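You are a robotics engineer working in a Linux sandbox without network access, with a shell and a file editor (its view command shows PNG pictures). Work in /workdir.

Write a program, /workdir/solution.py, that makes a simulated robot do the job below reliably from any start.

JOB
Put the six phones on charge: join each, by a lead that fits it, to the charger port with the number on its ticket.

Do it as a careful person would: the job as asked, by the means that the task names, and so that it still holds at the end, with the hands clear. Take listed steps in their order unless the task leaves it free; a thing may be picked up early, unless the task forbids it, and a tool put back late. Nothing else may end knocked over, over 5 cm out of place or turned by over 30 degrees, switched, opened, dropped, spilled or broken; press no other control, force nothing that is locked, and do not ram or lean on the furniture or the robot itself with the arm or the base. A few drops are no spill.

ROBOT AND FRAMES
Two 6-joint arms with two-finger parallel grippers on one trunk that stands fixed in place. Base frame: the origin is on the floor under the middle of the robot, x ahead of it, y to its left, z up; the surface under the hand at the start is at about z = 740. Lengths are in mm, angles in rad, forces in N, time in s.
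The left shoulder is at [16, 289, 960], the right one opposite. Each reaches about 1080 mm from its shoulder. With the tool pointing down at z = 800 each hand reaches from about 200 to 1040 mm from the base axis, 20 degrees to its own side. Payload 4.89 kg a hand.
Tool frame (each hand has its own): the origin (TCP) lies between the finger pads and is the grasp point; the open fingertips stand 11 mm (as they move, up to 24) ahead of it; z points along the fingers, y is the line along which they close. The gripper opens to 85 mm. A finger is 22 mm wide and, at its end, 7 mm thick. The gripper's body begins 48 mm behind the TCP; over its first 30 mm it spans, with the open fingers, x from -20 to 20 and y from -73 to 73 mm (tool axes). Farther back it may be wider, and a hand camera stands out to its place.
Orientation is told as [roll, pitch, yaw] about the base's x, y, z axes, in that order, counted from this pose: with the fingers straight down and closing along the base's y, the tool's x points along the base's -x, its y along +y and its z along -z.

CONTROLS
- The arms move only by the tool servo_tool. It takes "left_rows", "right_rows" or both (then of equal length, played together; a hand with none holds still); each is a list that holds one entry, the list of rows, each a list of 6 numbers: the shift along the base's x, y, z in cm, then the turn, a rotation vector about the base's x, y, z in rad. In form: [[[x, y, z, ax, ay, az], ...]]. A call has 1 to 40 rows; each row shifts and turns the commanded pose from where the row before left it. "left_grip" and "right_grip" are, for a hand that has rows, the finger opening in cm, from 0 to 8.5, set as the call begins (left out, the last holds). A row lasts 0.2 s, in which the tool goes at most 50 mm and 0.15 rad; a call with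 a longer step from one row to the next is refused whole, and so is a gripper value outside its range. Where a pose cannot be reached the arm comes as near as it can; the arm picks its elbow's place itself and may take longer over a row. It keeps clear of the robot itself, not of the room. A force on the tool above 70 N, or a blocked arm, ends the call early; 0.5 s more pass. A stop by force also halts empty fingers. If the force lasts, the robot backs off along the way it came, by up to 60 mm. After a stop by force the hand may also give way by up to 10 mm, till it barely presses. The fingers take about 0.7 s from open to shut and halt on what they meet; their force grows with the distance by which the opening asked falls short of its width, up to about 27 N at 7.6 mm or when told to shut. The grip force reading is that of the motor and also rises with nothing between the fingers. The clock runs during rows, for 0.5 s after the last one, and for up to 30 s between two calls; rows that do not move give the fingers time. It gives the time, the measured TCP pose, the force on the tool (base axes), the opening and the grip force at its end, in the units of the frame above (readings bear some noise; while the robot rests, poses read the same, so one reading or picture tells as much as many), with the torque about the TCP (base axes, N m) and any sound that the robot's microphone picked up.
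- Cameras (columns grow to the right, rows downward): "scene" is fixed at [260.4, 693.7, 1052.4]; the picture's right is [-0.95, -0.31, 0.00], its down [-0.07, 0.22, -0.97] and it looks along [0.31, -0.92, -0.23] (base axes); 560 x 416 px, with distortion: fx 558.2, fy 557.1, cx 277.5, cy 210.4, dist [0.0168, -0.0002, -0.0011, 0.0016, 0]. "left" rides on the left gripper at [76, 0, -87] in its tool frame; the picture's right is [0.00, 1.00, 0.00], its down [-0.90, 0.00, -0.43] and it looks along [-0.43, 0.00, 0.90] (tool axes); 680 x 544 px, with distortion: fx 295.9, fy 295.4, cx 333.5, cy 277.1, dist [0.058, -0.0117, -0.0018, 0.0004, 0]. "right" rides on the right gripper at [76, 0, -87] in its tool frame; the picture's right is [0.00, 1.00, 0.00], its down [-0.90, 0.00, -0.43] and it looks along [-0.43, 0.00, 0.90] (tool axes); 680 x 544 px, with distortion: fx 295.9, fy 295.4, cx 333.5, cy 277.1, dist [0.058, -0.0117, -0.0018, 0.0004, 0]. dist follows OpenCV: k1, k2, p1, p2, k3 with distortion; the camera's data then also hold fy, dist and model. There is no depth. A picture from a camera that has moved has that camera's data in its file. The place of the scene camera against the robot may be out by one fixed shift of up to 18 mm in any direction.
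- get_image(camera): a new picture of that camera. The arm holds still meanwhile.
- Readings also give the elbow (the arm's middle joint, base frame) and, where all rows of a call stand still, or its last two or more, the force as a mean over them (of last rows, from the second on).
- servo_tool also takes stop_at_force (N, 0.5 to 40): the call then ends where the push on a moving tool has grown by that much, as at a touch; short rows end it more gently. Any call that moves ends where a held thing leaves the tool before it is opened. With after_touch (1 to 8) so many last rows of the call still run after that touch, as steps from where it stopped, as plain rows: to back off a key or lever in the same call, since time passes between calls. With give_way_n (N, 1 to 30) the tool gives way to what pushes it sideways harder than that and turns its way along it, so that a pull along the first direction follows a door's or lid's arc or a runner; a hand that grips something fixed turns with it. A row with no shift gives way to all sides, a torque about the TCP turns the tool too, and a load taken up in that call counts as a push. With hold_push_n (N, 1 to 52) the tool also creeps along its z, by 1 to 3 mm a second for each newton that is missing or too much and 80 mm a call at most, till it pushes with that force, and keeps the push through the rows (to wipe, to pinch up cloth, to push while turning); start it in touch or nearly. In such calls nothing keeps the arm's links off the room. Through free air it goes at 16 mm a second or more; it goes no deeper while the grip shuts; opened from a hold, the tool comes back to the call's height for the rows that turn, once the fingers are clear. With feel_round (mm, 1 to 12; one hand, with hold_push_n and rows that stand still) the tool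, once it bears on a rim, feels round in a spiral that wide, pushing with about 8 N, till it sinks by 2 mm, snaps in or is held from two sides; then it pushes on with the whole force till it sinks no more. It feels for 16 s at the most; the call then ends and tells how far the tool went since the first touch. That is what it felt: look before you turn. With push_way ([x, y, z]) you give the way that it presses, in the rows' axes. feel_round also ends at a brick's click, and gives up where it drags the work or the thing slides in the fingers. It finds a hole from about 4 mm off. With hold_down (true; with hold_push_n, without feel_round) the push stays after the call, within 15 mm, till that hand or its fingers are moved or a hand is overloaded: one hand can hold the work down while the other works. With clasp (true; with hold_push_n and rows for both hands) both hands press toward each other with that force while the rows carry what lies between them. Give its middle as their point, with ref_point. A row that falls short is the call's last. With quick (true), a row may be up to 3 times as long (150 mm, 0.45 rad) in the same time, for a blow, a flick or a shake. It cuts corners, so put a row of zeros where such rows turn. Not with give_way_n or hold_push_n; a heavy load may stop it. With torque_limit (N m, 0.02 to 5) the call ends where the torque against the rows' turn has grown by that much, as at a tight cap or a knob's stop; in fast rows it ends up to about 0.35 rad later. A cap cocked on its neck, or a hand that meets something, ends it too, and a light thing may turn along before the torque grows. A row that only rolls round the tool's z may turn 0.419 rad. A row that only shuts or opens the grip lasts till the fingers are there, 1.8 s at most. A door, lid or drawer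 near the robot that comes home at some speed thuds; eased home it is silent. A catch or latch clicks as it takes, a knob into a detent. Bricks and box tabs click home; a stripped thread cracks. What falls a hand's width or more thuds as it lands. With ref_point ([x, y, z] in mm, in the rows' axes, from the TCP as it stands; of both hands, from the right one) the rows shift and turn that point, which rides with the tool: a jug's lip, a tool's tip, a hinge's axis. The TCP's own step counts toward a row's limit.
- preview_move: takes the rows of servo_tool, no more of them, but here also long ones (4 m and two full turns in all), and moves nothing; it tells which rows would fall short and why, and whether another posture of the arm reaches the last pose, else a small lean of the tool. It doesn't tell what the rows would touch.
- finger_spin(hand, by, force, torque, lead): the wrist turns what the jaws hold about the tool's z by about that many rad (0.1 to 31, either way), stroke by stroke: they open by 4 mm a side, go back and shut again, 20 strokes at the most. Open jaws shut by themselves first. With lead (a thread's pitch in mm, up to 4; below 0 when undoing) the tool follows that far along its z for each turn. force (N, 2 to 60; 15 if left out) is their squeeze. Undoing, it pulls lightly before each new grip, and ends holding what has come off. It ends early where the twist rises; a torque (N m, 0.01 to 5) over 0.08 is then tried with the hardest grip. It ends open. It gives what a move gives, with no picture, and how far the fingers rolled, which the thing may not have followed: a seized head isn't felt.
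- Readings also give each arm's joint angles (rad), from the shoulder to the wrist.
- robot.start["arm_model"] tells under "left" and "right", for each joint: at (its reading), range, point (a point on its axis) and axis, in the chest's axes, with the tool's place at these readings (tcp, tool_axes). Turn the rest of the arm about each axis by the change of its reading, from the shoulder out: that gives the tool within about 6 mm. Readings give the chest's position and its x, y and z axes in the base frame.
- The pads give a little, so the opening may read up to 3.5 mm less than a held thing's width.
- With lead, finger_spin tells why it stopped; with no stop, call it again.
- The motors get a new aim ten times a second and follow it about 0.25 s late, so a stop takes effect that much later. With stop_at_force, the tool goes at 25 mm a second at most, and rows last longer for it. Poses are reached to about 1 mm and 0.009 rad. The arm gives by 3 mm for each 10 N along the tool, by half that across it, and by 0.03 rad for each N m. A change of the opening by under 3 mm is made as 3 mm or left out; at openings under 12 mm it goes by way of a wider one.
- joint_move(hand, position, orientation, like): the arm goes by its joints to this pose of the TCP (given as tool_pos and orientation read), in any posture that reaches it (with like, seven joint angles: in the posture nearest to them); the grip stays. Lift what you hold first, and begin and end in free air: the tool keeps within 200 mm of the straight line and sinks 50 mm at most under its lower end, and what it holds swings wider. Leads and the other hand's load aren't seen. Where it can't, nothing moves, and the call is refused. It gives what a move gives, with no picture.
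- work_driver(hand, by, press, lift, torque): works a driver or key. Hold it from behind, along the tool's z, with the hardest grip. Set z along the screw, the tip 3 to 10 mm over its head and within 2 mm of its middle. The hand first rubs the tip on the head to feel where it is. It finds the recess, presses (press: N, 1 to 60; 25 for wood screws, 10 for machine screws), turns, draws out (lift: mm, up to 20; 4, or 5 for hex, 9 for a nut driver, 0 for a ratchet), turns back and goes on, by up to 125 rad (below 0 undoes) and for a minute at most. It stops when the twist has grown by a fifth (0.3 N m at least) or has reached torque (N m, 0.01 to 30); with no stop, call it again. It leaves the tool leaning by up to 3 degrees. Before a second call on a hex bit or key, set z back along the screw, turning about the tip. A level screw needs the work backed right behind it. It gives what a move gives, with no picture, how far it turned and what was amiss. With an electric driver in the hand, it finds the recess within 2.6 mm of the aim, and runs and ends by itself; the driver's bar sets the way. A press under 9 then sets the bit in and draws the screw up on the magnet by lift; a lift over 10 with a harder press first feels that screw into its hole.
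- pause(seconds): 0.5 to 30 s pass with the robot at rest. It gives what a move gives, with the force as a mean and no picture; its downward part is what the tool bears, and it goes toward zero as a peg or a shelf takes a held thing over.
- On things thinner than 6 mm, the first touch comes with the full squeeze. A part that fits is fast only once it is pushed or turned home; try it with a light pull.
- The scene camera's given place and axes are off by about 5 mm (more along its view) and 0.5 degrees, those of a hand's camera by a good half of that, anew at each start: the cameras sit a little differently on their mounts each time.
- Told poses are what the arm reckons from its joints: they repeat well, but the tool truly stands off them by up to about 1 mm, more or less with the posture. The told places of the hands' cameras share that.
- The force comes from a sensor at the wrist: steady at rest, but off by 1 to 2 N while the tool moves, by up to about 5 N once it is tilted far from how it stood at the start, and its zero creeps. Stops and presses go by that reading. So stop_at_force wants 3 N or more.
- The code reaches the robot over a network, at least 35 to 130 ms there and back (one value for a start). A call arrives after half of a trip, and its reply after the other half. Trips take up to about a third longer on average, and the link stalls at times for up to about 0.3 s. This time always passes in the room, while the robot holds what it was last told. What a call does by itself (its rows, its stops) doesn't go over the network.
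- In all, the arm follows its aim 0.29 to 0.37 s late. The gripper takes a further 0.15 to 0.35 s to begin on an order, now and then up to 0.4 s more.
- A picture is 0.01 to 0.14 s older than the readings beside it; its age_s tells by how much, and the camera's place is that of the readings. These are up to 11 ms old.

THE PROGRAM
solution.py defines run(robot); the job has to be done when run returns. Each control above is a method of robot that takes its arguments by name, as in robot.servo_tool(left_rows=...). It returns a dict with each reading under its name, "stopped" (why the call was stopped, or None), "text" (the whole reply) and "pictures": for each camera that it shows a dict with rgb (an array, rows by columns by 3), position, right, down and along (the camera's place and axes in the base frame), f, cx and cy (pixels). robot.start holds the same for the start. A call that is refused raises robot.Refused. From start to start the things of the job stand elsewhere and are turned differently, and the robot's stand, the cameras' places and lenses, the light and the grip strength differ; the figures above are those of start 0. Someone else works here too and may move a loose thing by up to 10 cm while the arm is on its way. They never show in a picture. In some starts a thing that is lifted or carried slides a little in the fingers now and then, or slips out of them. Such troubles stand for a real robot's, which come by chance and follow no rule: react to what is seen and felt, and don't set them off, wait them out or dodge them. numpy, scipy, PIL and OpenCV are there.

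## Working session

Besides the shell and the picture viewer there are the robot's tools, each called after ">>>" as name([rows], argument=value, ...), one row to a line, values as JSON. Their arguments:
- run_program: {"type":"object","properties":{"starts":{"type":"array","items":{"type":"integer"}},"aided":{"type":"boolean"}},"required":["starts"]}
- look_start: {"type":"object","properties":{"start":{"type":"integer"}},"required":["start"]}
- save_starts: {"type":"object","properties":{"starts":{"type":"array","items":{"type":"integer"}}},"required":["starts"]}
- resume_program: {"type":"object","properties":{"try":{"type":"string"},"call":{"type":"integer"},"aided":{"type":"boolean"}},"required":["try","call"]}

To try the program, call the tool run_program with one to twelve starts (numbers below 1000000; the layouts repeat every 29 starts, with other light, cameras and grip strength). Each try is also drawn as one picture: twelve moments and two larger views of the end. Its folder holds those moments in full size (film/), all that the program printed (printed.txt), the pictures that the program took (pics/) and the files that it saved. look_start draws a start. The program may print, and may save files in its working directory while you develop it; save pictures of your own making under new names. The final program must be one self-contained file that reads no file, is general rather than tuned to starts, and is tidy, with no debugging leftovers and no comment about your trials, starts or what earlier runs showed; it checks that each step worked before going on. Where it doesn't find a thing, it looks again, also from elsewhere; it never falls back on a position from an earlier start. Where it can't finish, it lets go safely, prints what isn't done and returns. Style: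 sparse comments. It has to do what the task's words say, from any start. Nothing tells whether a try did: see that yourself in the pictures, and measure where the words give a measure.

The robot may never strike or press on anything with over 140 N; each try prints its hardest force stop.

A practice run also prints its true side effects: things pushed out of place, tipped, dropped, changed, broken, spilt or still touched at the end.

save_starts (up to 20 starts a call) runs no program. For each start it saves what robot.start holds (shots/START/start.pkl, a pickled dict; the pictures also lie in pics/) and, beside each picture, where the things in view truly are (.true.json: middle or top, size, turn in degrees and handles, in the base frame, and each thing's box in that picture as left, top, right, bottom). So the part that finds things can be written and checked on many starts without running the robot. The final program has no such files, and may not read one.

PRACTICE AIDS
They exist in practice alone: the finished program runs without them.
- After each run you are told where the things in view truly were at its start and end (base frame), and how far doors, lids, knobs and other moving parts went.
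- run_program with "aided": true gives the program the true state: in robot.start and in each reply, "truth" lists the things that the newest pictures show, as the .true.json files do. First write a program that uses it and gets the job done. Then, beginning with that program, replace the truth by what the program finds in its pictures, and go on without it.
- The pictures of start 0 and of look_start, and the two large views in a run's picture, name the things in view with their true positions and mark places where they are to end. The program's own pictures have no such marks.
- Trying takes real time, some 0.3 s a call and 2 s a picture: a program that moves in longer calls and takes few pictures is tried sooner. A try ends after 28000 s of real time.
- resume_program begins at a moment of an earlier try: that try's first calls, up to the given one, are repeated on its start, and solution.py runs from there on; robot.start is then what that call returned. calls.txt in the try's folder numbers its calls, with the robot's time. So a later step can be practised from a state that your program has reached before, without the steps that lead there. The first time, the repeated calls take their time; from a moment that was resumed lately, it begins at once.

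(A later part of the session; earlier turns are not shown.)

```bash
cd /workdir/dev; cat chart.py tracer.py skills.py
```

```text
from fixture import *
from collections import namedtuple
from functools import lru_cache
from itertools import combinations, permutations

Shape = namedtuple("Shape", "width height nose nose_width nose_height")
SHAPES = {"wide": Shape(16, 9, 9, 12.3, 4.5), "flat": Shape(12, 8, 7, 8.4, 2.6), "round": Shape(9, 9, 14, 3.4, 1)}
KINDS = {"white": ("flat", "wide"), "black": ("round", "wide")}
BODY, RELIEF = 25.0, 10.0
AXIS = TABLE + 4.5


def ahead(heading):
    return np.stack([np.cos(heading), np.sin(heading), 0 * heading], -1)


def wrap(angle):
    return (angle + np.pi) % (2 * np.pi) - np.pi


def planar(numbers):
    return np.stack([numbers.real, numbers.imag], -1)


class Chart:
    """A plan of the table from pictures taken at one place: what is white, black or bare mat."""

    def __init__(self, views, x0, x1, y0, y1, cell):
        self.view, self.corner, self.cell = views[0], np.array([x0, y0]), cell
        self.grid = level_grid(x0, x1, y0, y1, AXIS, cell)
        self.seen = np.zeros(self.grid.shape[:2], bool)
        self.white, self.black = np.zeros((2,) + self.seen.shape, np.float32)
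        for view in views:
            uv = view.project(self.grid)
            seen = (uv > 3).all(2) & (uv[..., 0] < view.rgb.shape[1] - 4) & (uv[..., 1] < view.finger_row)
            fresh = seen & ~self.seen
            for own, new in zip((self.white, self.black), self.unmix(view, seen)):
                own[fresh] = new[fresh]
            self.seen |= seen
        self.cover = self.white + self.black

    def unmix(self, view, seen):
        pixels = view.rgb[::3, ::3].reshape(-1, 3).astype(np.float32)
        pale = pixels[pixels.min(1) >= np.percentile(pixels.min(1), 98)].mean(0)
        balance = pale.mean() / pale
        pixels *= balance
        mat = np.median(pixels[pixels[:, 1] > 1.25 * pixels[:, 0] + 5], axis=0)
        tint = mat - mat.mean()
        rgb = view.warp(view.rgb.astype(np.float32) * balance, self.grid)
        light = rgb.mean(2)
        green = rgb @ (tint * mat.mean() / (tint @ tint))
        hue = (blur(green, 1) - 2) / (blur(light, 1) + 1)
        bare = ((hue > 0.65) & seen).astype(np.float32) + 1e-9
        small = [cv2.resize(layer, None, fx=self.cell / 4, fy=self.cell / 4, interpolation=cv2.INTER_AREA)
                 for layer in (light * bare, green * bare, bare)]
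        small = [cv2.resize(blur(layer, 2) + 0.02 * blur(layer, 10) + 1e-5 * layer.mean(), bare.shape[::-1])
                 for layer in small]
        mat_light, mat_green = small[0] / small[2] + 1, small[1] / small[2] + 1
        stray = np.linalg.norm(rgb - light[..., None] - green[..., None] * tint / mat.mean(), axis=2) / (light + 25)
        plain = np.clip((0.45 - stray) / 0.2, 0, 1)
        cover = np.clip((0.72 - np.clip(green / mat_green, 0, 1) * plain) / 0.5, 0, 1)
        cover *= np.clip((0.85 - hue * plain * mat_light / mat_green) / 0.25, 0, 1)
        bright = np.maximum(mat_light, 0.8 * np.median(mat_light))
        white = cover * np.clip((light / bright - 0.95) / 0.25, 0, 1)
        return white, cover - white

    def at(self, layer, points):
        return sample(layer, ((np.asarray(points)[..., :2] - self.corner) / self.cell)[..., ::-1])

    def shown(self, places, heights):
        """Where the chart shows points at these places (complex) and heights."""
        below = complex(*self.view.origin[:2])
        return planar(below + (places - below) * ((self.view.origin[2] - AXIS) / (self.view.origin[2] - heights)))


class Plug:
    """A plug; its pose is x, y, heading, rise over the table and tilt, nose up."""

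    def __init__(self, kind, colour, pose, score=1.0, socket=None):
        self.kind, self.colour, self.score, self.socket, self.shape = kind, colour, score, socket, SHAPES[kind]
        self.pose = np.r_[pose, 0.0, 0.0][:5]
        self.middle = np.r_[self.pose[:2], TABLE + self.shape.height / 2 + self.pose[3]]
        self.heading, self.tilt = float(wrap(self.pose[2])), self.pose[4]
        self.tail, self.tip = self.point(-BODY / 2 - RELIEF), self.point(BODY / 2 + self.shape.nose)

    def point(self, along):
        return self.middle + np.multiply.outer(along, np.cos(self.tilt) * ahead(self.heading) + np.sin(self.tilt) * UP)

    def settled(self):
        """This plug put flat or resting on one end, where the fit is near to that."""
        tilt = self.tilt * (abs(self.tilt) > (0.05 if self.colour == "white" else 0.125))
        nose = -tilt * (BODY / 2 + self.shape.nose) - (self.shape.height - self.shape.nose_height) / 2
        resting = max(abs(tilt) * BODY / 2, nose)
        pose = self.pose if self.pose[3] > resting + 3.5 else [*self.pose[:3], resting, tilt]
        return Plug(self.kind, self.colour, pose, self.score)

    def clearance(self, outline):
        """How far the plug lies outside this polygon."""
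        return -max(cv2.pointPolygonTest(outline, (x, y), True) for x, y, _ in self.point([-20, 0, 12]).tolist())


@lru_cache
def plug_edges(kind):
    """Rows of: place along and across, outward normal, half height, weight, is metal."""
    shape = SHAPES[kind]
    w, h, n, m, end = shape.width / 2, shape.height / 2 - 1, shape.nose_width / 2, shape.nose_height / 2, BODY / 2
    rows = [[a, w, 0, 1, 1.2 if kind == "round" else h, 1, 0] for a in np.linspace(2 - end, end - 2, 7)]
    rows += [[-end, b, -1, 0, h, (w - 3) / 2.5, 0] for b in np.linspace(4, max(4, w - 1), 2)]
    rows += [[end, (w + n) / 2, 1, 0, h, 1, 0], [end + shape.nose, n / 2, 1, 0, m, 1.5, 1]]
    rows += [[end + a * shape.nose, n, 0, 1, m, 0.7, 1] for a in (0.4, 0.75)]
    rows += [[-end - a, b, 0, 1, 0.8, 0.8, 0] for a, b in ((4, 3), (8, 2.5), (13, 2))]
    return np.r_[rows, np.array(rows) * [1, -1, 1, -1, 1, 1, 1]]


def plug_score(chart, kind, colour, poses, margin):
    """How well plugs at these poses fit the chart, 1 at best."""
    edges, layer = plug_edges(kind), getattr(chart, colour)
    place, normal, (half, weight, metal) = edges[:, :2] @ [1, 1j], edges[:, 2:4] @ [1, 1j], edges[:, 4:].T
    x, y, heading, rise, tilt = poses.T[..., None]

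    def shown(spots, above):
        places = x + 1j * y + np.exp(1j * heading) * (spots - (1 - np.cos(tilt)) * spots.real - np.sin(tilt) * above)
        return chart.shown(places, TABLE + SHAPES[kind].height / 2 + rise + np.sin(tilt) * spots.real + above)

    rims = np.array([place - normal * np.minimum(margin, np.abs(place.imag)), place + normal * margin])
    points = shown(rims[:, None, None], np.array([half, -half])[:, None])
    within, beyond = np.where(metal, chart.at(chart.cover, points), chart.at(layer, points)).min(1)
    core = chart.at(layer, shown(np.linspace(-9, 9, 5), 0)).mean(1)
    return (within - beyond) @ weight / weight.sum() + 0.5 * (core - 1)


def lattice(*values):
    return np.stack(np.meshgrid(*values, indexing="ij"), -1).reshape(-1, len(values))


def fit_plug(charts, kind, colour, pose, flat=True):
    def score(poses, margin):
        return np.mean([plug_score(chart, kind, colour, poses, margin) for chart in charts], 0)

    around = lattice(*[[0, -1, 1]] * 3, *[[0] if flat else [0, -1, 1]] * 2) * [1, 1, 0.06, 1.5, 0.08]
    if not flat:
        lifts = lattice(np.arange(0, 26, 1.5), np.arange(-0.42, 0.43, 0.07))
        sight = charts[0].view.origin - [*pose[:2], AXIS]
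        poses = pose + np.c_[np.outer(lifts[:, 0], sight[:2] / sight[2]), 0 * lifts[:, 0], lifts]
        pose = poses[score(poses, 2.0).argmax()]
    finest = max(1.2 * charts[0].cell, 0.8)
    for step, margin in ((1.6, 2.2), (0.8, 1.5), (0.4, finest), (0.15, finest)):
        for _ in range(5):
            scores = score(pose + step * around, margin)
            pose = (pose + step * around)[scores.argmax()]
            if scores.argmax() == 0:
                break
    return Plug(kind, colour, pose, scores.max())


def find_plugs(chart, allowed):
    """Likely plugs in the allowed cells of the chart; they may overlap."""
    found = []
    for colour, kinds in KINDS.items():
        mass = blur(getattr(chart, colour), 3 / chart.cell)
        seeds = (mass > 0.62) & (mass > cv2.dilate(mass, disc(int(5 / chart.cell) | 1)) - 0.03) & allowed
        seeds = chart.grid[seeds][:, :2]
        seeds = seeds[np.unique(np.round(seeds / 3), axis=0, return_index=True)[1]]
        poses = np.c_[np.repeat(seeds, 24, 0), np.tile(lattice(np.arange(24) * np.pi / 12, [0], [0]), (len(seeds), 1))]
        scores = np.max([plug_score(chart, kind, colour, poses, 2.5) for kind in kinds], 0) if len(seeds) else [0]
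        while np.max(scores) > 0.38:
            pose = poses[scores.argmax()]
            found += [fit_plug([chart], kind, colour, pose) for kind in kinds]
            scores[(np.hypot(*(poses - pose)[:, :2].T) < 7) & (np.abs(wrap(poses[:, 2] - pose[2])) < 0.7)] = 0
    return found


def overlap(plug, other):
    spine = np.linspace(-20, 14, 12)
    return np.linalg.norm(plug.point(spine[3:])[:, None] - other.point(spine), axis=2).min(1).mean() < 8.5


def distinct(plugs):
    """The best plug at each place, and one of the other kind where that fits nearly as well."""
    kept = []
    for plug in sorted(plugs, key=lambda plug: -plug.score):
        rivals = [other for other in kept if overlap(plug, other)]
        if all(rival.kind != plug.kind and rival.score < plug.score + 0.12 for rival in rivals):
            kept.append(plug)
    return kept
from chart import *

CABLE = 330.0
STRIDE = 4.0


def merged(first, second, colour):
    """The cost of a cable of this colour passing each cell, from the first chart where it has seen the cell."""
    own, cover = (np.where(first.seen, getattr(first, name), getattr(second, name)) for name in (colour, "cover"))
    own = blur(own, 1.0)
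    cost = 1 - np.maximum(own / max(0.5, np.percentile(own[own > 0.3], 30)) * 0.9, 0.6 * blur(cover, 1.0))
    return np.where(first.seen | second.seen, np.clip(cost, 0, 1), 0.6).astype(np.float32)


def trace(chart, cost, plug, goals):
    """Beam search along a plug's cable. Gives for each goal the cost of ending in it, and the path."""
    turns = np.arange(-4, 5) * 0.11
    place, heading, total = np.array([complex(*plug.tail[:2])]), np.array([plug.heading + np.pi]), np.zeros(1)
    history, arrivals = [(place, [0])], [(np.inf, 0, 0)] * len(goals)
    for step in range(1, int((CABLE + 45) / STRIDE)):
        parent = np.repeat(np.arange(len(place)), len(turns))
        heading = (heading[:, None] + turns).ravel()
        place = place[parent] + STRIDE * np.exp(1j * heading)
        total = (total[:, None] + 5 * turns ** 2).ravel() + 3 * chart.at(cost, planar(place)) ** 2
        order = np.argsort(total)
        order = order[total[order] < total[order[0]] + 14]
        bins = np.rint(np.c_[planar(place) / 2, wrap(heading) / 0.2][order]) @ [1e6, 1e2, 1]
        keep = order[np.sort(np.unique(bins, return_index=True)[1])[:500]]
        place, heading, total = place[keep], heading[keep], total[keep]
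        history.append((place, parent[keep]))
        for index, goal in enumerate(goals if step * STRIDE > CABLE - 70 else ()):
            miss = (complex(*goal.tail[:2]) - place) * np.exp(-1j * goal.heading)
            hanging = 6 * bool(plug.socket or goal.socket)
            excess = (step * STRIDE + miss.real - CABLE - hanging) / (6 + hanging)
            final = (total + (miss.imag / 2.5) ** 2 + (miss.real / 4) ** 2 + (wrap(heading - goal.heading) / 0.45) ** 2
                     + 4 * np.log1p(excess ** 2))
            arrivals[index] = min(arrivals[index], (final.min(), step, final.argmin()))

    def path(step, index):
        points = []
        for places, parents in history[step::-1]:
            points.append(places[index])
            index = parents[index]
        return planar(np.array(points[::-1]))

    return [arrival[0] for arrival in arrivals], [path(*arrival[1:]) for arrival in arrivals]


def drape(first, second):
    """Roughly how a cable comes to lie between two plugs."""
    t = np.linspace(0, 1, 60)[:, None]
    for bulge in range(0, 300, 10):
        curve = (first.tail + (second.tail - first.tail) * t * t * (3 - 2 * t)
                 - 3 * bulge * t * (1 - t) * ((1 - t) * ahead(first.heading) + t * ahead(second.heading)))
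        if np.linalg.norm(np.diff(curve, axis=0), axis=1).sum() > CABLE - 10:
            break
    return curve
from tracer import *

PITCH = -0.35
TIP = 23.8
CARRY = TABLE + 62


class Grip(namedtuple("Grip", "centre heading width pitch")):
    """Where the fingertips come down round a thing of this width; their pitch is along its heading."""

    @property
    def opening(self):
        return max(self.width + 8, 13)

    def pose(self, roll=0.0):
        axes = attitude(self.heading, 0, roll) @ attitude() @ attitude(0, self.pitch)
        position = np.r_[self.centre[:2], 0] - axes @ [0, 0, TIP]
        position[2] = TABLE + 11 * abs(axes[2, 0]) + (self.opening / 2 + 7) * abs(axes[2, 1]) - TIP * axes[2, 2]
        return position, axes

    def pose_for(self, hand):
        """The least rolled pose that this arm has room for."""
        poses = (self.pose(roll) for roll in (0, -0.05, -0.1, -0.15))
        return next((pose for pose in poses if hand.room(*pose) > 0), None)

    def front(self):
        """The largest x that the fingers reach at the height of the charger or under it."""
        along, across = np.cos(self.heading), abs(np.sin(self.heading))
        low = 11 * abs(along) + (self.opening / 2 + 7) * across
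        high = 20 * abs(along) + (self.opening / 2 + 32) * across + 50 * np.tan(self.pitch) * along
        return self.centre[0] + max(low, high)

    def clutter(self, chart):
        across = np.linspace(self.width / 2 + 1 + 3.5 * chart.cell, self.opening / 2 + 7.5, 6)
        spots = np.add.outer(np.linspace(-12, 10, 12), 1j * np.r_[across, -across])
        points = planar(complex(*self.centre[:2]) + np.exp(1j * self.heading) * spots)
        return np.sort(chart.at(chart.cover, points), None)[-4:].mean()


def glide(hand, *path, **options):
    reply = move({hand: path}, **options)
    if reply["stopped"]:
        raise Unable(f"the {hand.side} arm was stopped: {reply['stopped']}")


def lower(hand, position, axes):
    """Go down along the fingers till they touch, at about this pose. Gives how much sooner they did."""
    if not move({hand: [(position - 7 * axes[:, 2], axes)]}, step=5, stop_at_force=6)["stopped"]:
        move({hand: [(position + 4 * axes[:, 2], axes)]}, step=1.2, stop_at_force=4)
    return hand.position[2] - position[2]


def take(hand, grip):
    """Close the fingers just above the table. Gives the table's height as this arm reckons it."""
    position, axes = grip.pose_for(hand)
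    glide(hand, (position - 60 * axes[:, 2], axes), grip=grip.opening, rest=1)
    early = lower(hand, position, axes)
    if early > 2.5:
        raise Unable("something is in the way of the fingers")
    glide(hand, (position + (early + 1.3) * UP, axes))
    glide(hand, (hand.aim, axes), grip=0, rest=5)
    if hand.opening < grip.width / 3:
        raise Unable("the fingers closed on nothing")
    return TABLE + np.clip(early, -1, 1)


def let_go(hand):
    glide(hand, (hand.aim, hand.aim_axes), grip=min(max(hand.opening + 7, 13), OPEN), rest=4)
    glide(hand, (hand.aim - 75 * hand.aim_axes[:, 2], hand.aim_axes), step=25)


def lay(hand, grip):
    position, axes = grip.pose_for(hand)
    glide(hand, (position - 8 * axes[:, 2], axes), step=8)
    move({hand: [(position + UP, axes)]}, step=2, stop_at_force=4)
    let_go(hand)


def push(hand, position, force):
    """Push toward this position, then ease off. True if a plug has snapped in."""
    snaps = hand.robot.snaps
    move({hand: [(position, hand.aim_axes)]}, step=1.2, stop_at_force=force)
    if np.linalg.norm(hand.force) > 8:
        move({hand: [(hand.position - [1.5, 0, 0], hand.aim_axes)]})
    return hand.robot.snaps > snaps


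def insert(hand, tip, axes, place, depth):
    """Push the held plug, its tip there in the tool frame, into the hole at place: "home", "partly" or None."""
    mouth = place - axes @ tip
    glide(hand, (mouth - [8, 0, 0], axes), step=12, rest=2)
    glide(hand, (mouth - [5, 0, 0], axes), rest=1)
    free, end = hand.force, mouth + [depth + 6, 0, 0]
    for side, up in ((0, 0), (0, 2), (0, -2), (2, 0), (-2, 0), (0, 4), (0, -4)):
        offset = np.array([0, side, up])
        if side or up:
            glide(hand, (mouth + offset - [4, 0, 0], axes))
        if push(hand, end + offset, 22):
            return "home"
        glide(hand, (mouth + offset - [4, 0, 0], axes), step=3, rest=3)
        if np.linalg.norm(hand.force - free) > 2:
            return "home" if push(hand, end + offset + [3, 0, 0], 35) else "partly"
    return None
```

```bash
cd /workdir/dev; cat job.py
```

```text
from skills import *

SOCKET_HEIGHT = 32.0
ELBOW_ROOM = 25.0


class Listener:
    """The robot, with counts of the sounds heard: a plug snaps in and pops out."""

    def __init__(self, robot):
        self.robot, self.start, self.snaps, self.pops = robot, robot.start, 0, 0

    def hear(self, reply):
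        heard = " ".join(line for line in reply["text"].splitlines() if line.startswith("heard"))
        self.snaps += heard.count("snap")
        self.pops += heard.count("pop")
        return reply

    def servo_tool(self, **orders):
        try:
            return self.hear(self.robot.servo_tool(**orders))
        except self.robot.Refused as refusal:
            raise Unable(f"a move was refused: {refusal}")

    def get_image(self, camera):
        return self.hear(self.robot.get_image(camera=camera))


class Socket:
    """A hole, as each hand that serves it has measured it, and the colour of the plug in it."""

    def __init__(self, y, kinds):
        self.y, self.kinds, self.places, self.contrasts = y, kinds, {}, {}
        self.colour, self.firm, self.tries, self.shifts = None, False, 0, 0

    @property
    def place(self):
        return np.mean(list(self.places.values()), 0)


class Link:
    """A phone's socket and the port that its ticket names."""

    def __init__(self, number, phone, port):
        self.number, self.phone, self.port, self.sockets = number, phone, port, (phone, port)

    @property
    def begun(self):
        return self.phone.colour or self.port.colour

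    @property
    def done(self):
        return self.phone.colour and self.port.colour


class Lead:
    """The small and the wide plug, the cable from one to the other, and how sure it is that they belong together."""

    def __init__(self, plugs, path, margin):
        self.plugs, self.path, self.margin = plugs, path, margin
        self.link, self.keep_off = None, []

    @property
    def loose_ends(self):
        return [end for end in (0, 1) if not self.plugs[end].socket]

    def path_from(self, end):
        return self.path[::-1] if end else self.path


def best_pairs(costs, count):
    """The cheapest count pairs of a row and a column, and their cost."""
    rows, columns = costs.shape
    count = min(count, rows, columns)
    padded = np.pad(costs, ((0, columns - count), (0, rows - count)))
    padded[rows:, columns:] = 1e6
    pairs = [(i, j) for i, j in zip(*optimize.linear_sum_assignment(padded)) if i < rows and j < columns]
    return sum(costs[pair] for pair in pairs), pairs


def threat(plug, outline):
    """About 1 if a cable along this outline would cover or shut in the plug, 0 if it stays well away."""
    clearance = plug.clearance(outline)
    return np.clip((ELBOW_ROOM + 7 - clearance) / 14, 0, 1) + 0.01 * max(0, -clearance)


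class Job:
    def __init__(self, robot):
        self.robot = Listener(robot)
        self.hands = self.left, self.right = Hand(self.robot, "left"), Hand(self.robot, "right")
        self.links, self.leads, self.plugs, self.charts = [], [], [], {}

    @property
    def sockets(self):
        return [socket for link in self.links for socket in link.sockets]

    def side_of(self, point):
        return self.left if point[1] > self.middle else self.right

    def travel(self, hand, pose, grip=OPEN):
        """Go there through free air, with the other arm out of the way."""
        move({**{other: [other.park] for other in self.hands}, hand: [pose]}, grip=grip, rest=1)

    def visit(self, hand, lens, axes):
        self.travel(hand, hand.viewpoint(lens, axes))
        return hand.look()

    # The charger and the phones

    def find_fixture(self):
        for x, y in ((620, 20), (680, -60), (560, -100), (640, 120)):
            found = find_charger(self.visit(self.left, [x, y, 1090], attitude(0, PITCH)))
            if found:
                self.face, self.middle = found
                self.right.wall = self.middle - 520
                return
        raise Unable("the charger was not found")

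    def digits(self, hand, first, last, height, count):
        for x, y in ((-60, 0), (-30, 30), (-90, -20), (-45, 60)):
            lens = [self.face + x, self.middle + (first + last) / 2 + y, TABLE + 220]
            view = self.visit(hand, lens, attitude(0, PITCH))
            digits = find_digits(view, self.face, self.middle + first, self.middle + last, TABLE + height)
            if len(digits) == count:
                return digits
        raise Unable("the numbers could not be read")

    def read_tickets(self):
        tickets = self.digits(self.left, 105, 380, 38, 3) + self.digits(self.right, -380, -105, 38, 3)
        labels = self.digits(self.right, -105, 105, 56, 6)
        likeness = np.array([[ticket @ label for _, label in labels] for _, ticket in tickets])
        for row, column in zip(*optimize.linear_sum_assignment(-likeness)):
            if likeness[row, column] < 0.8:
                raise Unable("a ticket matches no port")
            phone, port = Socket(tickets[row][0], ("flat", "round")), Socket(labels[column][0], ("wide",))
            self.links.append(Link(column + 1, phone, port))

    def measure(self, hand, sockets):
        """Find these sockets with this hand's camera. Gives those that show an empty hole."""
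        if not sockets:
            return []
        ys = [socket.y for socket in sockets]
        stops = np.linspace(max(ys) + 45, min(ys) - 45, 3 + int(np.ptp(ys) / 80))
        views = [self.visit(hand, [self.face - 128, y, TABLE + 103], attitude(0, -0.6)) for y in stops]
        glide(hand, (hand.aim + [-40, 0, 80], hand.aim_axes))
        empty = []
        for socket in sockets:
            guess = np.array([self.face, socket.y, TABLE + SOCKET_HEIGHT])
            place, kind, contrast = find_socket(views, guess, socket.kinds)
            if contrast > max(0.22, 0.7 * socket.contrasts.get(hand, 0)) and abs(place[2] - guess[2]) < 3.5:
                socket.places[hand], socket.y, socket.kinds = place, place[1], (kind,)
                socket.contrasts.setdefault(hand, contrast)
                empty.append(socket)
        return empty

    def serves(self, hand, socket):
        return (hand.sign * (socket.y - self.middle) > -60
                and hand.room(np.array([self.face - 20, socket.y, TABLE + 54]), attitude(0, PITCH)) > -10)

    def find_sockets(self):
        for hand in self.hands:
            for _ in range(3):
                self.measure(hand, [own for own in self.sockets if self.serves(hand, own) and hand not in own.places])
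        if not all(socket.places for socket in self.sockets):
            raise Unable("a socket was not found")
        self.face = np.median([link.port.place[0] for link in self.links])

    # The leads

    def seated(self, socket):
        """A plugged-in plug where the survey shows it."""
        middle = self.charts[self.side_of(socket.place)].view.drop(socket.place - [BODY / 2, 0, 0], AXIS)
        return Plug(socket.kinds[0], socket.colour, [*middle[:2], 0], socket=socket)

    def loose_plugs(self, chart, wanted):
        x, y = chart.grid[..., 0], chart.grid[..., 1]
        allowed = wanted & (x < self.face + np.where(abs(y - self.middle) < 105, -4, 12))
        for socket in self.sockets:
            if socket.colour:
                spot = chart.view.drop(socket.place - [BODY / 2, 0, 0], AXIS)
                allowed &= (abs(x - spot[0]) > 22) | (abs(y - spot[1]) > 12)
        return [plug for plug in find_plugs(chart, allowed) if plug.score > 0.4]

    def survey(self, offset):
        views = {hand: [] for hand in self.hands}
        lenses = {hand: offset + [self.face - 170, self.middle + 180 * hand.sign, TABLE + 280] for hand in views}
        for pitch in (-0.3, 0.3):
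            move({hand: [hand.viewpoint(lenses[hand], attitude(0, pitch))] for hand in views}, grip=OPEN, rest=1)
            for hand in views:
                views[hand].insert(0, hand.look())
        self.take_stock(views)

    def take_stock(self, views):
        plugs = []
        for hand in self.hands:
            chart = Chart(views[hand], self.face - 420, self.face + 40, self.middle - 520, self.middle + 520, 1.0)
            aside = hand.sign * (chart.grid[..., 1] - self.middle)
            plugs += self.loose_plugs(chart, (aside > -20) & (aside < 470))
            self.charts[hand] = chart
        for old in (lead.plugs[end] for lead in self.leads for end in lead.loose_ends):
            plug = fit_plug([self.charts[self.side_of(old.middle)]], old.kind, old.colour, old.pose * [1, 1, 1, 0, 0])
            plug.score += 0.15
            plugs += [plug] * int(plug.score > 0.35)
        self.plugs = distinct(plugs)
        self.plugs += [self.seated(socket) for link in self.links for socket in link.sockets
                       if socket.colour and not link.done]
        self.leads = [lead for colour in KINDS for lead in self.pair_up(colour)]

    def follow(self, plug, goals):
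        own = self.charts[self.side_of(plug.middle)]
        other = next(chart for chart in self.charts.values() if chart is not own)
        return trace(own, merged(own, other, plug.colour), plug, goals)

    def pair_up(self, colour):
        """Which plugs share a cable, by tracing and by what the last survey found."""
        ends = [[plug for plug in self.plugs if (plug.colour, plug.kind) == (colour, kind)] for kind in KINDS[colour]]
        if not all(ends):
            return []
        costs, paths = zip(*(self.follow(small, ends[1]) for small in ends[0]))
        costs = np.minimum(costs, 40)
        costs += np.add.outer(*([25 * max(0, 0.7 - p.score) - 50 * bool(p.socket) for p in plugs] for plugs in ends))
        costs += 200 * np.outer(*([bool(plug.socket) for plug in plugs] for plugs in ends))
        for lead in self.leads:
            stayed = ([np.exp(-(np.linalg.norm(plug.middle - old.middle) / 50) ** 2) * (old.colour == colour)
                       for plug in plugs] for old, plugs in zip(lead.plugs, ends))
            costs -= 0.7 * min(lead.margin, 15) * np.outer(*stayed)
        count = sum(not link.done and KINDS[colour][0] in link.phone.kinds for link in self.links)
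        total, pairs = best_pairs(costs, count)
        leads = []
        for row, column in pairs:
            barred = costs.copy()
            barred[row, column] += 40
            margin = best_pairs(barred, count)[0] - total
            leads.append(Lead([ends[0][row], ends[1][column]], paths[row][column], margin))
        return leads

    # The order of the work

    def allot(self):
        """Give each unfinished link a lead: the one it has begun with, else the nearest that fits."""
        def distance(link, lead):
            filled = [socket if socket.colour else None for socket in link.sockets]
            if filled != [plug.socket for plug in lead.plugs] or lead.plugs[0].kind not in link.phone.kinds:
                return 1e8
            return (lead.path[:, 1].mean() - link.phone.y) ** 2

        links = [link for link in self.links if not link.done]
        costs = np.reshape([distance(link, lead) for link in links for lead in self.leads], (len(links), len(self.leads)))
        for row, column in zip(*optimize.linear_sum_assignment(costs)):
            self.leads[column].link = links[row] if costs[row, column] < 1e8 else None
        return [lead for lead in self.leads if lead.link]

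    def ground(self, link):
        """The outline of the table that the link's cable encloses."""
        cable = drape(*(Plug("wide", None, [self.face - BODY / 2, socket.y, 0]) for socket in link.sockets))
        return np.float32([[self.face + 60, link.phone.y], *cable[::3, :2], [self.face + 60, link.port.y]])

    def lane(self, socket):
        """The line over which a cable hangs from this socket."""
        return np.float32([[self.face + 60, socket.y], [self.face - 130, socket.y]])

    def plan(self):
        """The leads in the order that lays the fewest cables over loose plugs."""
        leads = self.allot()
        costs = np.zeros((len(leads), len(leads)))
        for row, lead in zip(costs, leads):
            link, ground = lead.link, self.ground(lead.link)
            row += [sum(threat(other.plugs[end], ground) for end in other.loose_ends) for other in leads]
            row += abs(link.phone.y - link.port.y) / 3000 + 2 * max(0, link.phone.tries + link.port.tries - 5)
            row += bool(link.begun) * (-3 if lead.margin > 6 else 1)
        order = min(permutations(range(len(leads))), key=lambda order: sum(costs[p] for p in combinations(order, 2)))
        grounds = [self.ground(link) for link in self.links if link.done]
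        for index in order:
            leads[index].keep_off, grounds = grounds, grounds + [self.ground(leads[index].link)]
        return [leads[index] for index in order]

    def first_end(self, lead):
        def trouble(end):
            plug, other, socket = lead.plugs[end], lead.plugs[1 - end], lead.link.sockets[end]
            span = np.hypot(self.face - BODY - RELIEF - other.tail[0], socket.y - other.tail[1])
            rival = any(link.sockets[1 - end].colour == plug.colour and not link.done for link in self.links)
            return (0.5 * threat(other, self.lane(socket)) + max(0, span - 190) / 50 + 0.3 * socket.tries
                    + 2 * (rival and lead.margin < 8) + abs(plug.middle[1] - socket.y) / 1000)

        return min(lead.loose_ends, key=trouble)

    def in_the_way(self, queue, first):
        """A lead and an end to shift before this end of the first lead is plugged in, if there is any."""
        link = queue[0].link
        for lead in queue:
            outline = self.lane(link.sockets[first]) if lead is queue[0] else self.ground(link)
            for end in lead.loose_ends:
                plug, socket = lead.plugs[end], lead.link.sockets[end]
                covered = plug.clearance(outline) < ELBOW_ROOM and socket is not link.sockets[first]
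                if socket.shifts < 3 and (covered or not self.holds(plug, socket)):
                    return lead, end
        return None

    # Handling a plug

    def limit(self, y):
        return min([self.face] + [socket.place[0] for socket in self.sockets if abs(socket.y - y) < 65]) - 2

    def fits(self, grip, hand):
        x, y = grip.centre[:2]
        overhung = x > self.face - 110 and any(abs(own.y - y) < grip.opening / 2 for own in self.sockets if own.colour)
        return not overhung and grip.front() < self.limit(y) and grip.pose_for(hand) is not None

    def holds(self, plug, socket):
        """The hands and grips with which the plug could go straight into the socket, if nothing lay beside it."""
        if abs(plug.heading) > 1.6 or not -0.35 < plug.tilt < 0.3:
            return []
        hands = sorted(socket.places, key=lambda hand: -hand.sign * (plug.middle[1] - self.middle))
        grips = [Grip(plug.point(along), plug.heading, plug.shape.width, PITCH) for along in (0, -3, -6)]
        return [(hand, grip) for hand in hands for grip in grips if self.fits(grip, hand) and hand.room(*grip.pose()) > 0]

    def close_look(self, lead, end):
        """Find the plug's pose in space, from both sides and along the fingers' way. Gives the hand and last chart."""
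        plug = lead.plugs[end]
        hand = next((hand for hand, _ in self.holds(plug, lead.link.sockets[end])), self.side_of(plug.middle))
        axes, (x, y, _) = attitude(np.clip(plug.heading, -1.2, 1.2), PITCH), plug.middle
        lenses = [plug.middle - 165 * axes[:, 2] + aside * axes[:, 1] for aside in (95, -95, 0)]
        charts = [Chart([self.visit(hand, lens, axes)], x - 90, x + 90, y - 90, y + 90, 0.5) for lens in lenses]
        lead.plugs[end] = self.locate(plug, charts[::-1])
        return hand, charts[-1]

    def locate(self, plug, charts):
        guesses = self.loose_plugs(charts[0], np.linalg.norm(charts[0].grid - plug.middle, axis=2) < 15)
        guesses = [guess for guess in guesses if (guess.kind, guess.colour) == (plug.kind, plug.colour)]
        guesses = sorted(guesses, key=lambda guess: -guess.score)[:2]
        guesses.append(fit_plug(charts[:1], plug.kind, plug.colour, plug.pose))
        found = max((fit_plug(charts, plug.kind, plug.colour, guess.pose, flat=False) for guess in guesses),
                    key=lambda fit: fit.score + 0.1 * np.cos(fit.heading - plug.heading))
        if found.score < 0.25:
            raise Unable("the plug is not where it was")
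        return found.settled()

    def free_space(self, lead, end, reach):
        """A chart, the distance from other things on it, and that from where cables are still to come."""
        plug, chart = lead.plugs[end], self.charts[self.side_of(lead.plugs[end].middle)]
        free = ((blur(chart.cover, 1.0) < 0.5) & chart.seen).astype(np.uint8)

        def cells(points):
            return [np.rint(points[:, :2] - chart.corner).astype(np.int32)[:, ::-1]]

        own = (lead.path_from(end)[:reach + 20], 7), (plug.point([-22, 24]), 9), (plug.point([-6, 15]), plug.shape.width + 6)
        for points, width in own:
            cv2.polylines(free, cells(points), False, 1, width)
        for socket in self.sockets:
            if socket.colour:
                cv2.polylines(free, cells(self.lane(socket) + [55, 0]), False, 0, 6)
        spare = free.copy()
        for outline in lead.keep_off + [self.lane(lead.link.sockets[1 - end])]:
            cv2.fillPoly(spare, cells(outline), 0)
            cv2.polylines(spare, cells(outline), False, 0, 20)
        return chart, cv2.distanceTransform(free, cv2.DIST_L2, 3), cv2.distanceTransform(spare, cv2.DIST_L2, 3)

    def free_spot(self, hand, grip, lead, end):
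        """The merit of the best place to draw this grip to, the grip there and where that leaves the plug."""
        plug, other, socket = lead.plugs[end], lead.plugs[1 - end], lead.link.sockets[end]
        held = np.r_[grip.centre[:2], AXIS]
        reach = np.linalg.norm(lead.path_from(end) - held[:2], axis=1).argmin()
        chart, free, spare = self.free_space(lead, end, reach)
        anchor = other.socket.place - [BODY + RELIEF, 0, 0] if other.socket else other.tail
        tether = max(0.8 * (CABLE - STRIDE * reach), np.linalg.norm(held - anchor))
        turn = np.clip(grip.heading - plug.heading, -1.7, 1.7) - grip.heading
        turn *= np.clip(1.2 - np.linalg.norm(plug.middle - held) / 100, 0, 1)
        offset = attitude(turn) @ attitude() @ (plug.middle - held)
        start, stages = np.r_[plug.point([0, -25]), [held]], np.linspace(0.3, 1, 8)[:, None, None]
        options = []
        for shift in lattice(np.arange(-144, 61, 8), np.arange(-128, 129, 8), [0]):
            distance, stretch = np.linalg.norm(shift), np.linalg.norm(held + shift - anchor) - tether
            if distance < 12 * min(socket.shifts, 4) or (other.socket and stretch > 0):
                continue
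            spot = Plug(plug.kind, plug.colour, [*(held + shift + offset)[:2], plug.heading + turn])
            way = start + stages * (np.r_[spot.point([0, -25]), [held + shift]] - start)
            brushed = (chart.at(free, way) < [8, 5, grip.opening / 2 + 7]).any(1).mean()
            between = np.linspace(spot.tail, other.tail, 20)
            astride = (chart.at(spare, between) == 0).mean() * np.linalg.norm(spot.tail - other.tail) * (not other.socket)
            merit = (min(chart.at(spare, spot.point(np.linspace(-20, 12, 5))).min(), 25) - 0.1 * distance - 12 * brushed
                     - 0.3 * max(0, shift @ ahead(plug.heading)) - 0.5 * max(0, spot.middle[0] - self.face + 50)
                     - 0.1 * max(0, stretch) - 0.12 * astride)
            options.append((merit, shift, spot))
        for merit, shift, spot in sorted(options, key=lambda option: -option[0]):
            moved = grip._replace(centre=held + shift, heading=grip.heading + turn)
            after = Grip(spot.middle, spot.heading, plug.shape.width, PITCH).pose()
            if self.fits(moved, hand) and max(arm.room(*after) for arm in socket.places) > 10:
                return merit, moved, spot
        return None

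    def centre_on_cable(self, hand, grip, colour):
        """This grip set right by a look from straight above."""
        x, y = grip.centre[:2]
        chart = Chart([self.visit(hand, [x, y, TABLE + 170], grip.pose()[1])], x - 40, x + 40, y - 40, y + 40, 0.5)
        grips = [grip._replace(centre=[x, y, AXIS] + aside * ahead(grip.heading + np.pi / 2), heading=grip.heading + turn)
                 for aside, turn in lattice(np.arange(-7, 7.1, 0.5), [0, -0.1, 0.1, -0.2, 0.2])]

        def merit(option):
            line = option.centre + np.outer(np.linspace(-11, 11, 9), ahead(option.heading))
            return chart.at(blur(getattr(chart, colour), 2), line).mean() - option.clutter(chart)

        grip = max((option for option in grips if self.fits(option, hand)), key=merit, default=None)
        if grip is None or merit(grip) < 0.15:
            raise Unable("the cable does not lie free")
        return grip

    def shift(self, lead, end, chart):
        """Draw a plug to a better place, by its body, neck or cable."""
        plug, socket = lead.plugs[end], lead.link.sockets[end]
        path = np.r_[plug.point(np.arange(-10, -23, -4))[:, :2], lead.path_from(end)[1:]]
        grips = [Grip(plug.middle, plug.heading, plug.shape.width, 0), Grip(plug.point(-27), plug.heading, 5, 0)]
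        for index in range(7, 50, 2):
            way = path[index - 3] - path[index + 3]
            grips.append(Grip(path[index], np.arctan2(way[1], way[0]), 5, 0))
        plans = []
        for rank, grip in enumerate(grips):
            grip = grip._replace(heading=wrap(grip.heading + np.pi * (abs(grip.heading) > 1.65)))
            clutter = grip.clutter(chart if rank < 6 else self.charts[self.side_of(plug.middle)])
            hands = [hand for hand in self.hands if self.fits(grip, hand)]
            if hands and clutter < 0.7 and len(plans) < 5:
                hand = self.side_of(plug.middle) if len(hands) > 1 else hands[0]
                option = self.free_spot(hand, grip, lead, end)
                if option:
                    plans.append((option[0] - 15 * clutter - 3 * np.sqrt(rank), hand, grip) + option[1:])
        if not plans:
            raise Unable("no free hold on the lead")
        plans.sort(key=lambda plan: -plan[0])
        _, hand, grip, moved, spot = plans[(socket.shifts - 1) // 2 % len(plans)]
        if grip.width == 5:
            grip = self.centre_on_cable(hand, grip, plug.colour)
        position, axes = grip.pose_for(hand)
        self.travel(hand, (position + 80 * UP, axes))
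        take(hand, grip)
        glide(hand, (hand.aim + 6 * UP, axes))
        lay(hand, moved)
        lead.plugs[end] = spot

    def clear_away(self, lead, end):
        lead.link.sockets[end].shifts += 1
        self.shift(lead, end, self.close_look(lead, end)[1])

    def lift(self, hand, plug):
        """Draw the held plug back along the table till it is clear of the phones, and raise it."""
        back = max(0, (plug.tip[0] - self.limit(plug.tip[1]) + 8) / max(np.cos(plug.heading), 0.5))
        drawn, axes = hand.aim + 2 * UP - back * ahead(plug.heading), hand.aim_axes
        glide(hand, (drawn, axes), (drawn - (CARRY - plug.middle[2]) * axes[:, 2], axes), step=12)

    def plug_in(self, lead, end):
        """One go at plugging in this end of the lead, or at making it ready for that."""
        socket = lead.link.sockets[end]
        socket.tries += 1
        hand, chart = self.close_look(lead, end)
        plug = lead.plugs[end]
        grips = [grip for arm, grip in self.holds(plug, socket) if arm is hand and grip.clutter(chart) < 0.5]
        if not grips or socket.tries % 3 == 0:
            socket.shifts += 1
            return self.shift(lead, end, chart)
        table = take(hand, grips[0])
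        tip = (plug.tip + (table - TABLE) * UP - hand.position) @ hand.axes * [1, 0, 1]
        self.lift(hand, plug)
        if abs(hand.opening - plug.shape.width) < 1.8:
            place, axes = socket.places[hand].copy(), attitude(0, PITCH + plug.tilt)
            place[2] = (place[2] + table + SOCKET_HEIGHT) / 2
            above = np.array([place[0] - 20, place[1], CARRY]) - axes @ tip
            glide(hand, (np.minimum(above, [hand.aim[0], np.inf, np.inf]), axes), (above, axes), step=15)
            slack = max(self.face - place[0], 0)
            outcome = insert(hand, tip, axes, place, plug.shape.nose + slack)
            if outcome:
                socket.colour, socket.firm = plug.colour, outcome == "home"
                socket.places = {hand: place + [slack, 0, 0], **{a: p for a, p in socket.places.items() if a is not hand}}
                lead.plugs[end] = self.seated(socket)
                return let_go(hand)
            glide(hand, (hand.aim - [12, 0, 0], axes), (above, axes), step=6)
        option = self.free_spot(hand, grips[0], lead, end)
        resting = option[1] if option else grips[0]
        position, axes = resting.pose_for(hand)
        glide(hand, (position + (CARRY - AXIS) * UP, axes), step=15)
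        lay(hand, resting)
        self.measure(hand, [socket])
        raise Unable("the plug did not go in")

    def press(self, socket):
        """Feel for the plug in this socket and push it home."""
        hand, width = next(iter(socket.places)), SHAPES[socket.kinds[0]].width
        position, axes = Grip(socket.places[hand] - [BODY / 2 + 4, 0, 0], 0, width, PITCH).pose()
        position[2] += socket.places[hand][2] - AXIS
        self.travel(hand, (position - 90 * axes[:, 2], axes), width + 9)
        if not move({hand: [(position, axes)]}, step=5, stop_at_force=4)["stopped"]:
            glide(hand, (hand.aim, axes), grip=0, rest=5)
            if abs(hand.opening - width) < 1.8:
                socket.firm |= push(hand, hand.aim + [22, 0, 0], 25 if socket.firm else 35)
        let_go(hand)

    def check_seats(self):
        """After a pop, look for the empty hole; push home what may have come only partly out."""
        pops, self.robot.pops = self.robot.pops, 0
        for hand in self.hands:
            doubtful = [socket for socket in self.sockets if socket.colour and (pops or not socket.firm)]
            for socket in self.measure(hand, [socket for socket in doubtful if next(iter(socket.places)) is hand]):
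                socket.colour, socket.firm, pops = None, False, max(pops - 1, 0)
        for socket in self.sockets:
            if socket.colour and (pops or not socket.firm):
                self.press(socket)

    def step(self, idle):
        self.survey(min(idle, 1) * 35 * ahead(2.4 * idle))
        queue = self.plan()
        if queue and (len(queue) == sum(not link.done for link in self.links) or idle > 1):
            end = self.first_end(queue[0])
            obstacle = self.in_the_way(queue, end)
            if obstacle:
                self.clear_away(*obstacle)
            else:
                self.plug_in(queue[0], end)

    def connect_all(self):
        idle = best = 0
        while idle < 16 and (self.robot.pops or not all(socket.firm for socket in self.sockets)):
            try:
                self.check_seats()
                self.step(idle)
            except Unable:
                self.release()
            count = sum(socket.firm for socket in self.sockets)
            idle, best = (0, count) if count > best else (idle + 1, best)

    def release(self):
        for hand in self.hands:
            if hand.position[2] < TABLE + 110:
                let_go(hand)


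def run(robot):
    job = Job(robot)
    try:
        job.find_fixture()
        job.read_tickets()
        job.find_sockets()
        job.connect_all()
    except Unable as reason:
        print("Stopped:", reason)
    job.release()
    move({hand: [hand.park] for hand in job.hands})
    for link in job.links:
        if not all(socket.firm for socket in link.sockets):
            print(f"Phone {link.number} is not on charge.")
```

```bash
cd /workdir/dev; cat harness.py sumry.py notes.sh
```

```text
"""Dev only: records every call and the job's decisions."""
import pickle, time, functools, traceback, os, sys
import numpy as np
import job, skills, core
np.set_printoptions(suppress=True, precision=1, linewidth=200)
STATE = {'n': 0}
def note(*a):
    with open('notes.txt', 'a') as f: print(STATE['n'], *a, file=f)
def strip(r):
    r = dict(r)
    if 'pictures' in r: r['pictures'] = {c: {k: v for k, v in p.items() if k != 'rgb'} for c, p in r['pictures'].items()}
    return r
class Rec:
    def __init__(s, robot):
        s.robot = robot; s.start = robot.start; s.Refused = robot.Refused
        s.dump(('start', {}, strip(robot.start)))
    def dump(s, x):
        with open('calls.pkl', 'ab') as f: pickle.dump((STATE['n'],) + x, f)
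    def __getattr__(s, n):
        def f(**k):
            r = getattr(s.robot, n)(**k); STATE['n'] += 1; s.dump((n, k, strip(r)))
            if r.get('truth'): STATE['truth'] = r['truth']
            if n == 'servo_tool':
                extra = [l for l in r['text'].split('\n') if not l.startswith(('left_', 'right_', 'time', 'chest'))]
                if r['stopped'] or 'heard' in r['text'] or 'feel_round' in k or k.get('stop_at_force', 0) > 10:
                    c = 'left' if 'left_rows' in k else 'right'
                    note('   .', c[0], np.array(r[c + '_tool_pos']), 'F', np.array(r[c + '_force']), 'w', r[c + '_gripper_width'], ' | '.join(extra)[:260])
            return r
        return f
def show(x):
    if isinstance(x, job.Plug): return f"<{x.colour[0]}.{x.kind} {x.middle[0]:.1f},{x.middle[1]:.1f} {np.degrees(x.heading):.0f}d{f' up{x.pose[3]:.1f} t{np.degrees(x.tilt):.0f}' if x.pose[3:].any() else ''} s{x.score:.2f}{' IN' if x.socket else ''}>"
    if isinstance(x, job.Socket): return f"[{x.kinds[0]} " + ' '.join(h.side[0] + str(p) for h, p in x.places.items()) + ']'
    if isinstance(x, job.Link): return f"link{x.number}"
    if isinstance(x, job.Lead): return f"lead{x.link.number if x.link else ''}({show(x.plugs[0])}{show(x.plugs[1])} m{x.margin:.0f})"
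    if isinstance(x, job.Hand): return x.side
    if isinstance(x, job.Grip): return f"grip({x.centre[:2]} {np.degrees(x.heading):.0f}d w{x.width} p{x.pitch})"
    if isinstance(x, (job.Job, job.Chart)): return ''
    if isinstance(x, (list, tuple)): return '(' + ' '.join(map(show, x)) + ')'
    if isinstance(x, float): return f'{x:.2f}'
    if isinstance(x, np.ndarray) and x.ndim == 2: return ''
    return str(x)
def spy(owner, name, before=False, after=None):
    f = getattr(owner, name)
    @functools.wraps(f)
    def g(*a, **k):
        if before: note(name, '<-', *map(show, a))
        try: r = f(*a, **k)
        except job.Unable as e: note(name, 'UNABLE', e); raise
        if after: after(r, *a)
        else: note(name, '->', show(r))
        return r
    setattr(owner, name, g)
def surveyed(r, j, *a):
    used = [p for l in j.leads for p in l.plugs]
    note('survey', len(j.plugs), 'plugs', 'cpu', round(time.process_time()), 'order', *[f'{l.link.number}:m{l.margin:.0f}' for l in r])
    for lead in r: note('     ', show(lead.link), show(lead))
    if [p for p in j.plugs if p not in used]: note('      spare', show([p for p in j.plugs if p not in used]))
    keep = {k: v for k, v in j.__dict__.items() if k not in ('charts', 'robot')}
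    robots = [h.robot for h in j.hands]
    for h in j.hands: h.robot = None
    pickle.dump(keep, open(f"state_{STATE['n']}.pkl", 'wb'))
    for h, rb in zip(j.hands, robots): h.robot = rb
def truth_near(p):
    T = [t for t in STATE.get('truth', []) if 'plug' in t['name']]
    if not T: return ''
    t = min(T, key=lambda t: np.linalg.norm(t['centre'] - p)); return f"TRUE {t['name'][:5]} {t['centre']} {t.get('yaw', 0) + 90:.0f}d t{90 - t.get('tilt', 0)}"
def install():
    spy(job.Job, 'plan', after=surveyed); spy(job.Job, 'clear_away', before=True, after=lambda *a: None)
    spy(job.Job, 'plug_in', before=True, after=lambda *a: None)
    spy(job.Job, 'measure', after=lambda r, j, h, s: s and note('measure ->', show(r))); spy(job.Job, 'centre_on_cable', after=lambda r, j, h, g, c: note('centre', show(g), '->', show(r))); spy(job.Job, 'shift', after=lambda r, j, lead, end, *a: note('shift ->', show(lead.plugs[end])))
    spy(job.Job, 'close_look', after=lambda r, j, lead, end: note('close', show(lead.plugs[end]), truth_near(lead.plugs[end].middle)))
    spy(job.Job, 'press', after=lambda r, j, s: note('press', show(s), s.colour, s.firm))
    spy(job, 'take', after=lambda r, h, g: note('take', h.side, show(g), '-> table', round(r, 2), 'width', h.opening))
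    spy(job, 'insert')
    plain = skills.push
    def push(hand, *a):
        if hand.opening < 18 and STATE.get('shot') != STATE.get('takes'): STATE['shot'] = STATE.get('takes'); hand.look()
        return plain(hand, *a)
    skills.push = push
    taking = job.take
    def take(*a): STATE['takes'] = STATE.get('takes', 0) + 1; return taking(*a)
    job.take = take
def run(robot):
    install(); t0 = time.time()
    try: job.run(Rec(robot))
    except Exception: note(traceback.format_exc()); print(traceback.format_exc()[-400:])
    print('calls', STATE['n'], 'real', round(time.time() - t0), 'cpu', round(time.process_time()))
"""one line a run: the moves made and what was amiss"""
import sys,re,glob
for d in sorted(glob.glob(f'/workdir/runs/{sys.argv[1]}_start*'),key=lambda d:int(d.split('start')[1])):
    out=[]; pushes=0; order=None
    for l in open(d+'/notes.txt'):
        w=l.split()
        if len(w)<2: continue
        if 'heard: pop' in l: out.append(f'POP@{w[0]}')
        if w[1] in('plug_in','clear_away') and w[2]=='<-':
            m=re.search(r'lead(\d).* m(\d+)\) (\d)',l); out.append(('s' if w[1][0]=='c' else '')+m[1]+'aw'[int(m[3])]+(f'(m{m[2]})' if int(m[2])<10 else '')); pushes=0
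        if w[1]=='take' and 'w5' in l: out[-1]+='c'
        if w[1]=='take' and 'width' in l: t0=int(w[0])
        if w[1]=='shift' and w[2]=='->' and out[-1][0]!='s': out[-1]+='~'
        if w[1]=='insert' and w[2]=='->':
            n=int(w[0])-t0
            if n>8 or w[3]!='home': out[-1]+=f'[{n}{"" if w[3]=="home" else w[3]}@{w[0]}]'
        if 'UNABLE' in l and w[1] not in('plug_in','clear_away') and not(w[1]=='shift' and 'hold' not in l): out.append(f'!{w[1]}:{w[3]}@{w[0]}')
        if w[1]=='press': out.append('P')
        if 'Traceback' in l: out.append('CRASH')
    print(d.split('_')[-1][5:],' '.join(out),'|',open(d+'/printed.txt').read().strip().replace('\n',' ')[:-20][:100])
#!/bin/bash
sed -E 's/(left|right) joints allow a turn[^|]*\|?//; s/stopped in row ([0-9]+).*as was asked.*/touch\1/' /workdir/runs/$1/notes.txt | awk -v a=${2:-0} -v b=${3:-99999} '$1+0>=a && $1+0<=b' | cut -c1-${4:-190}
```

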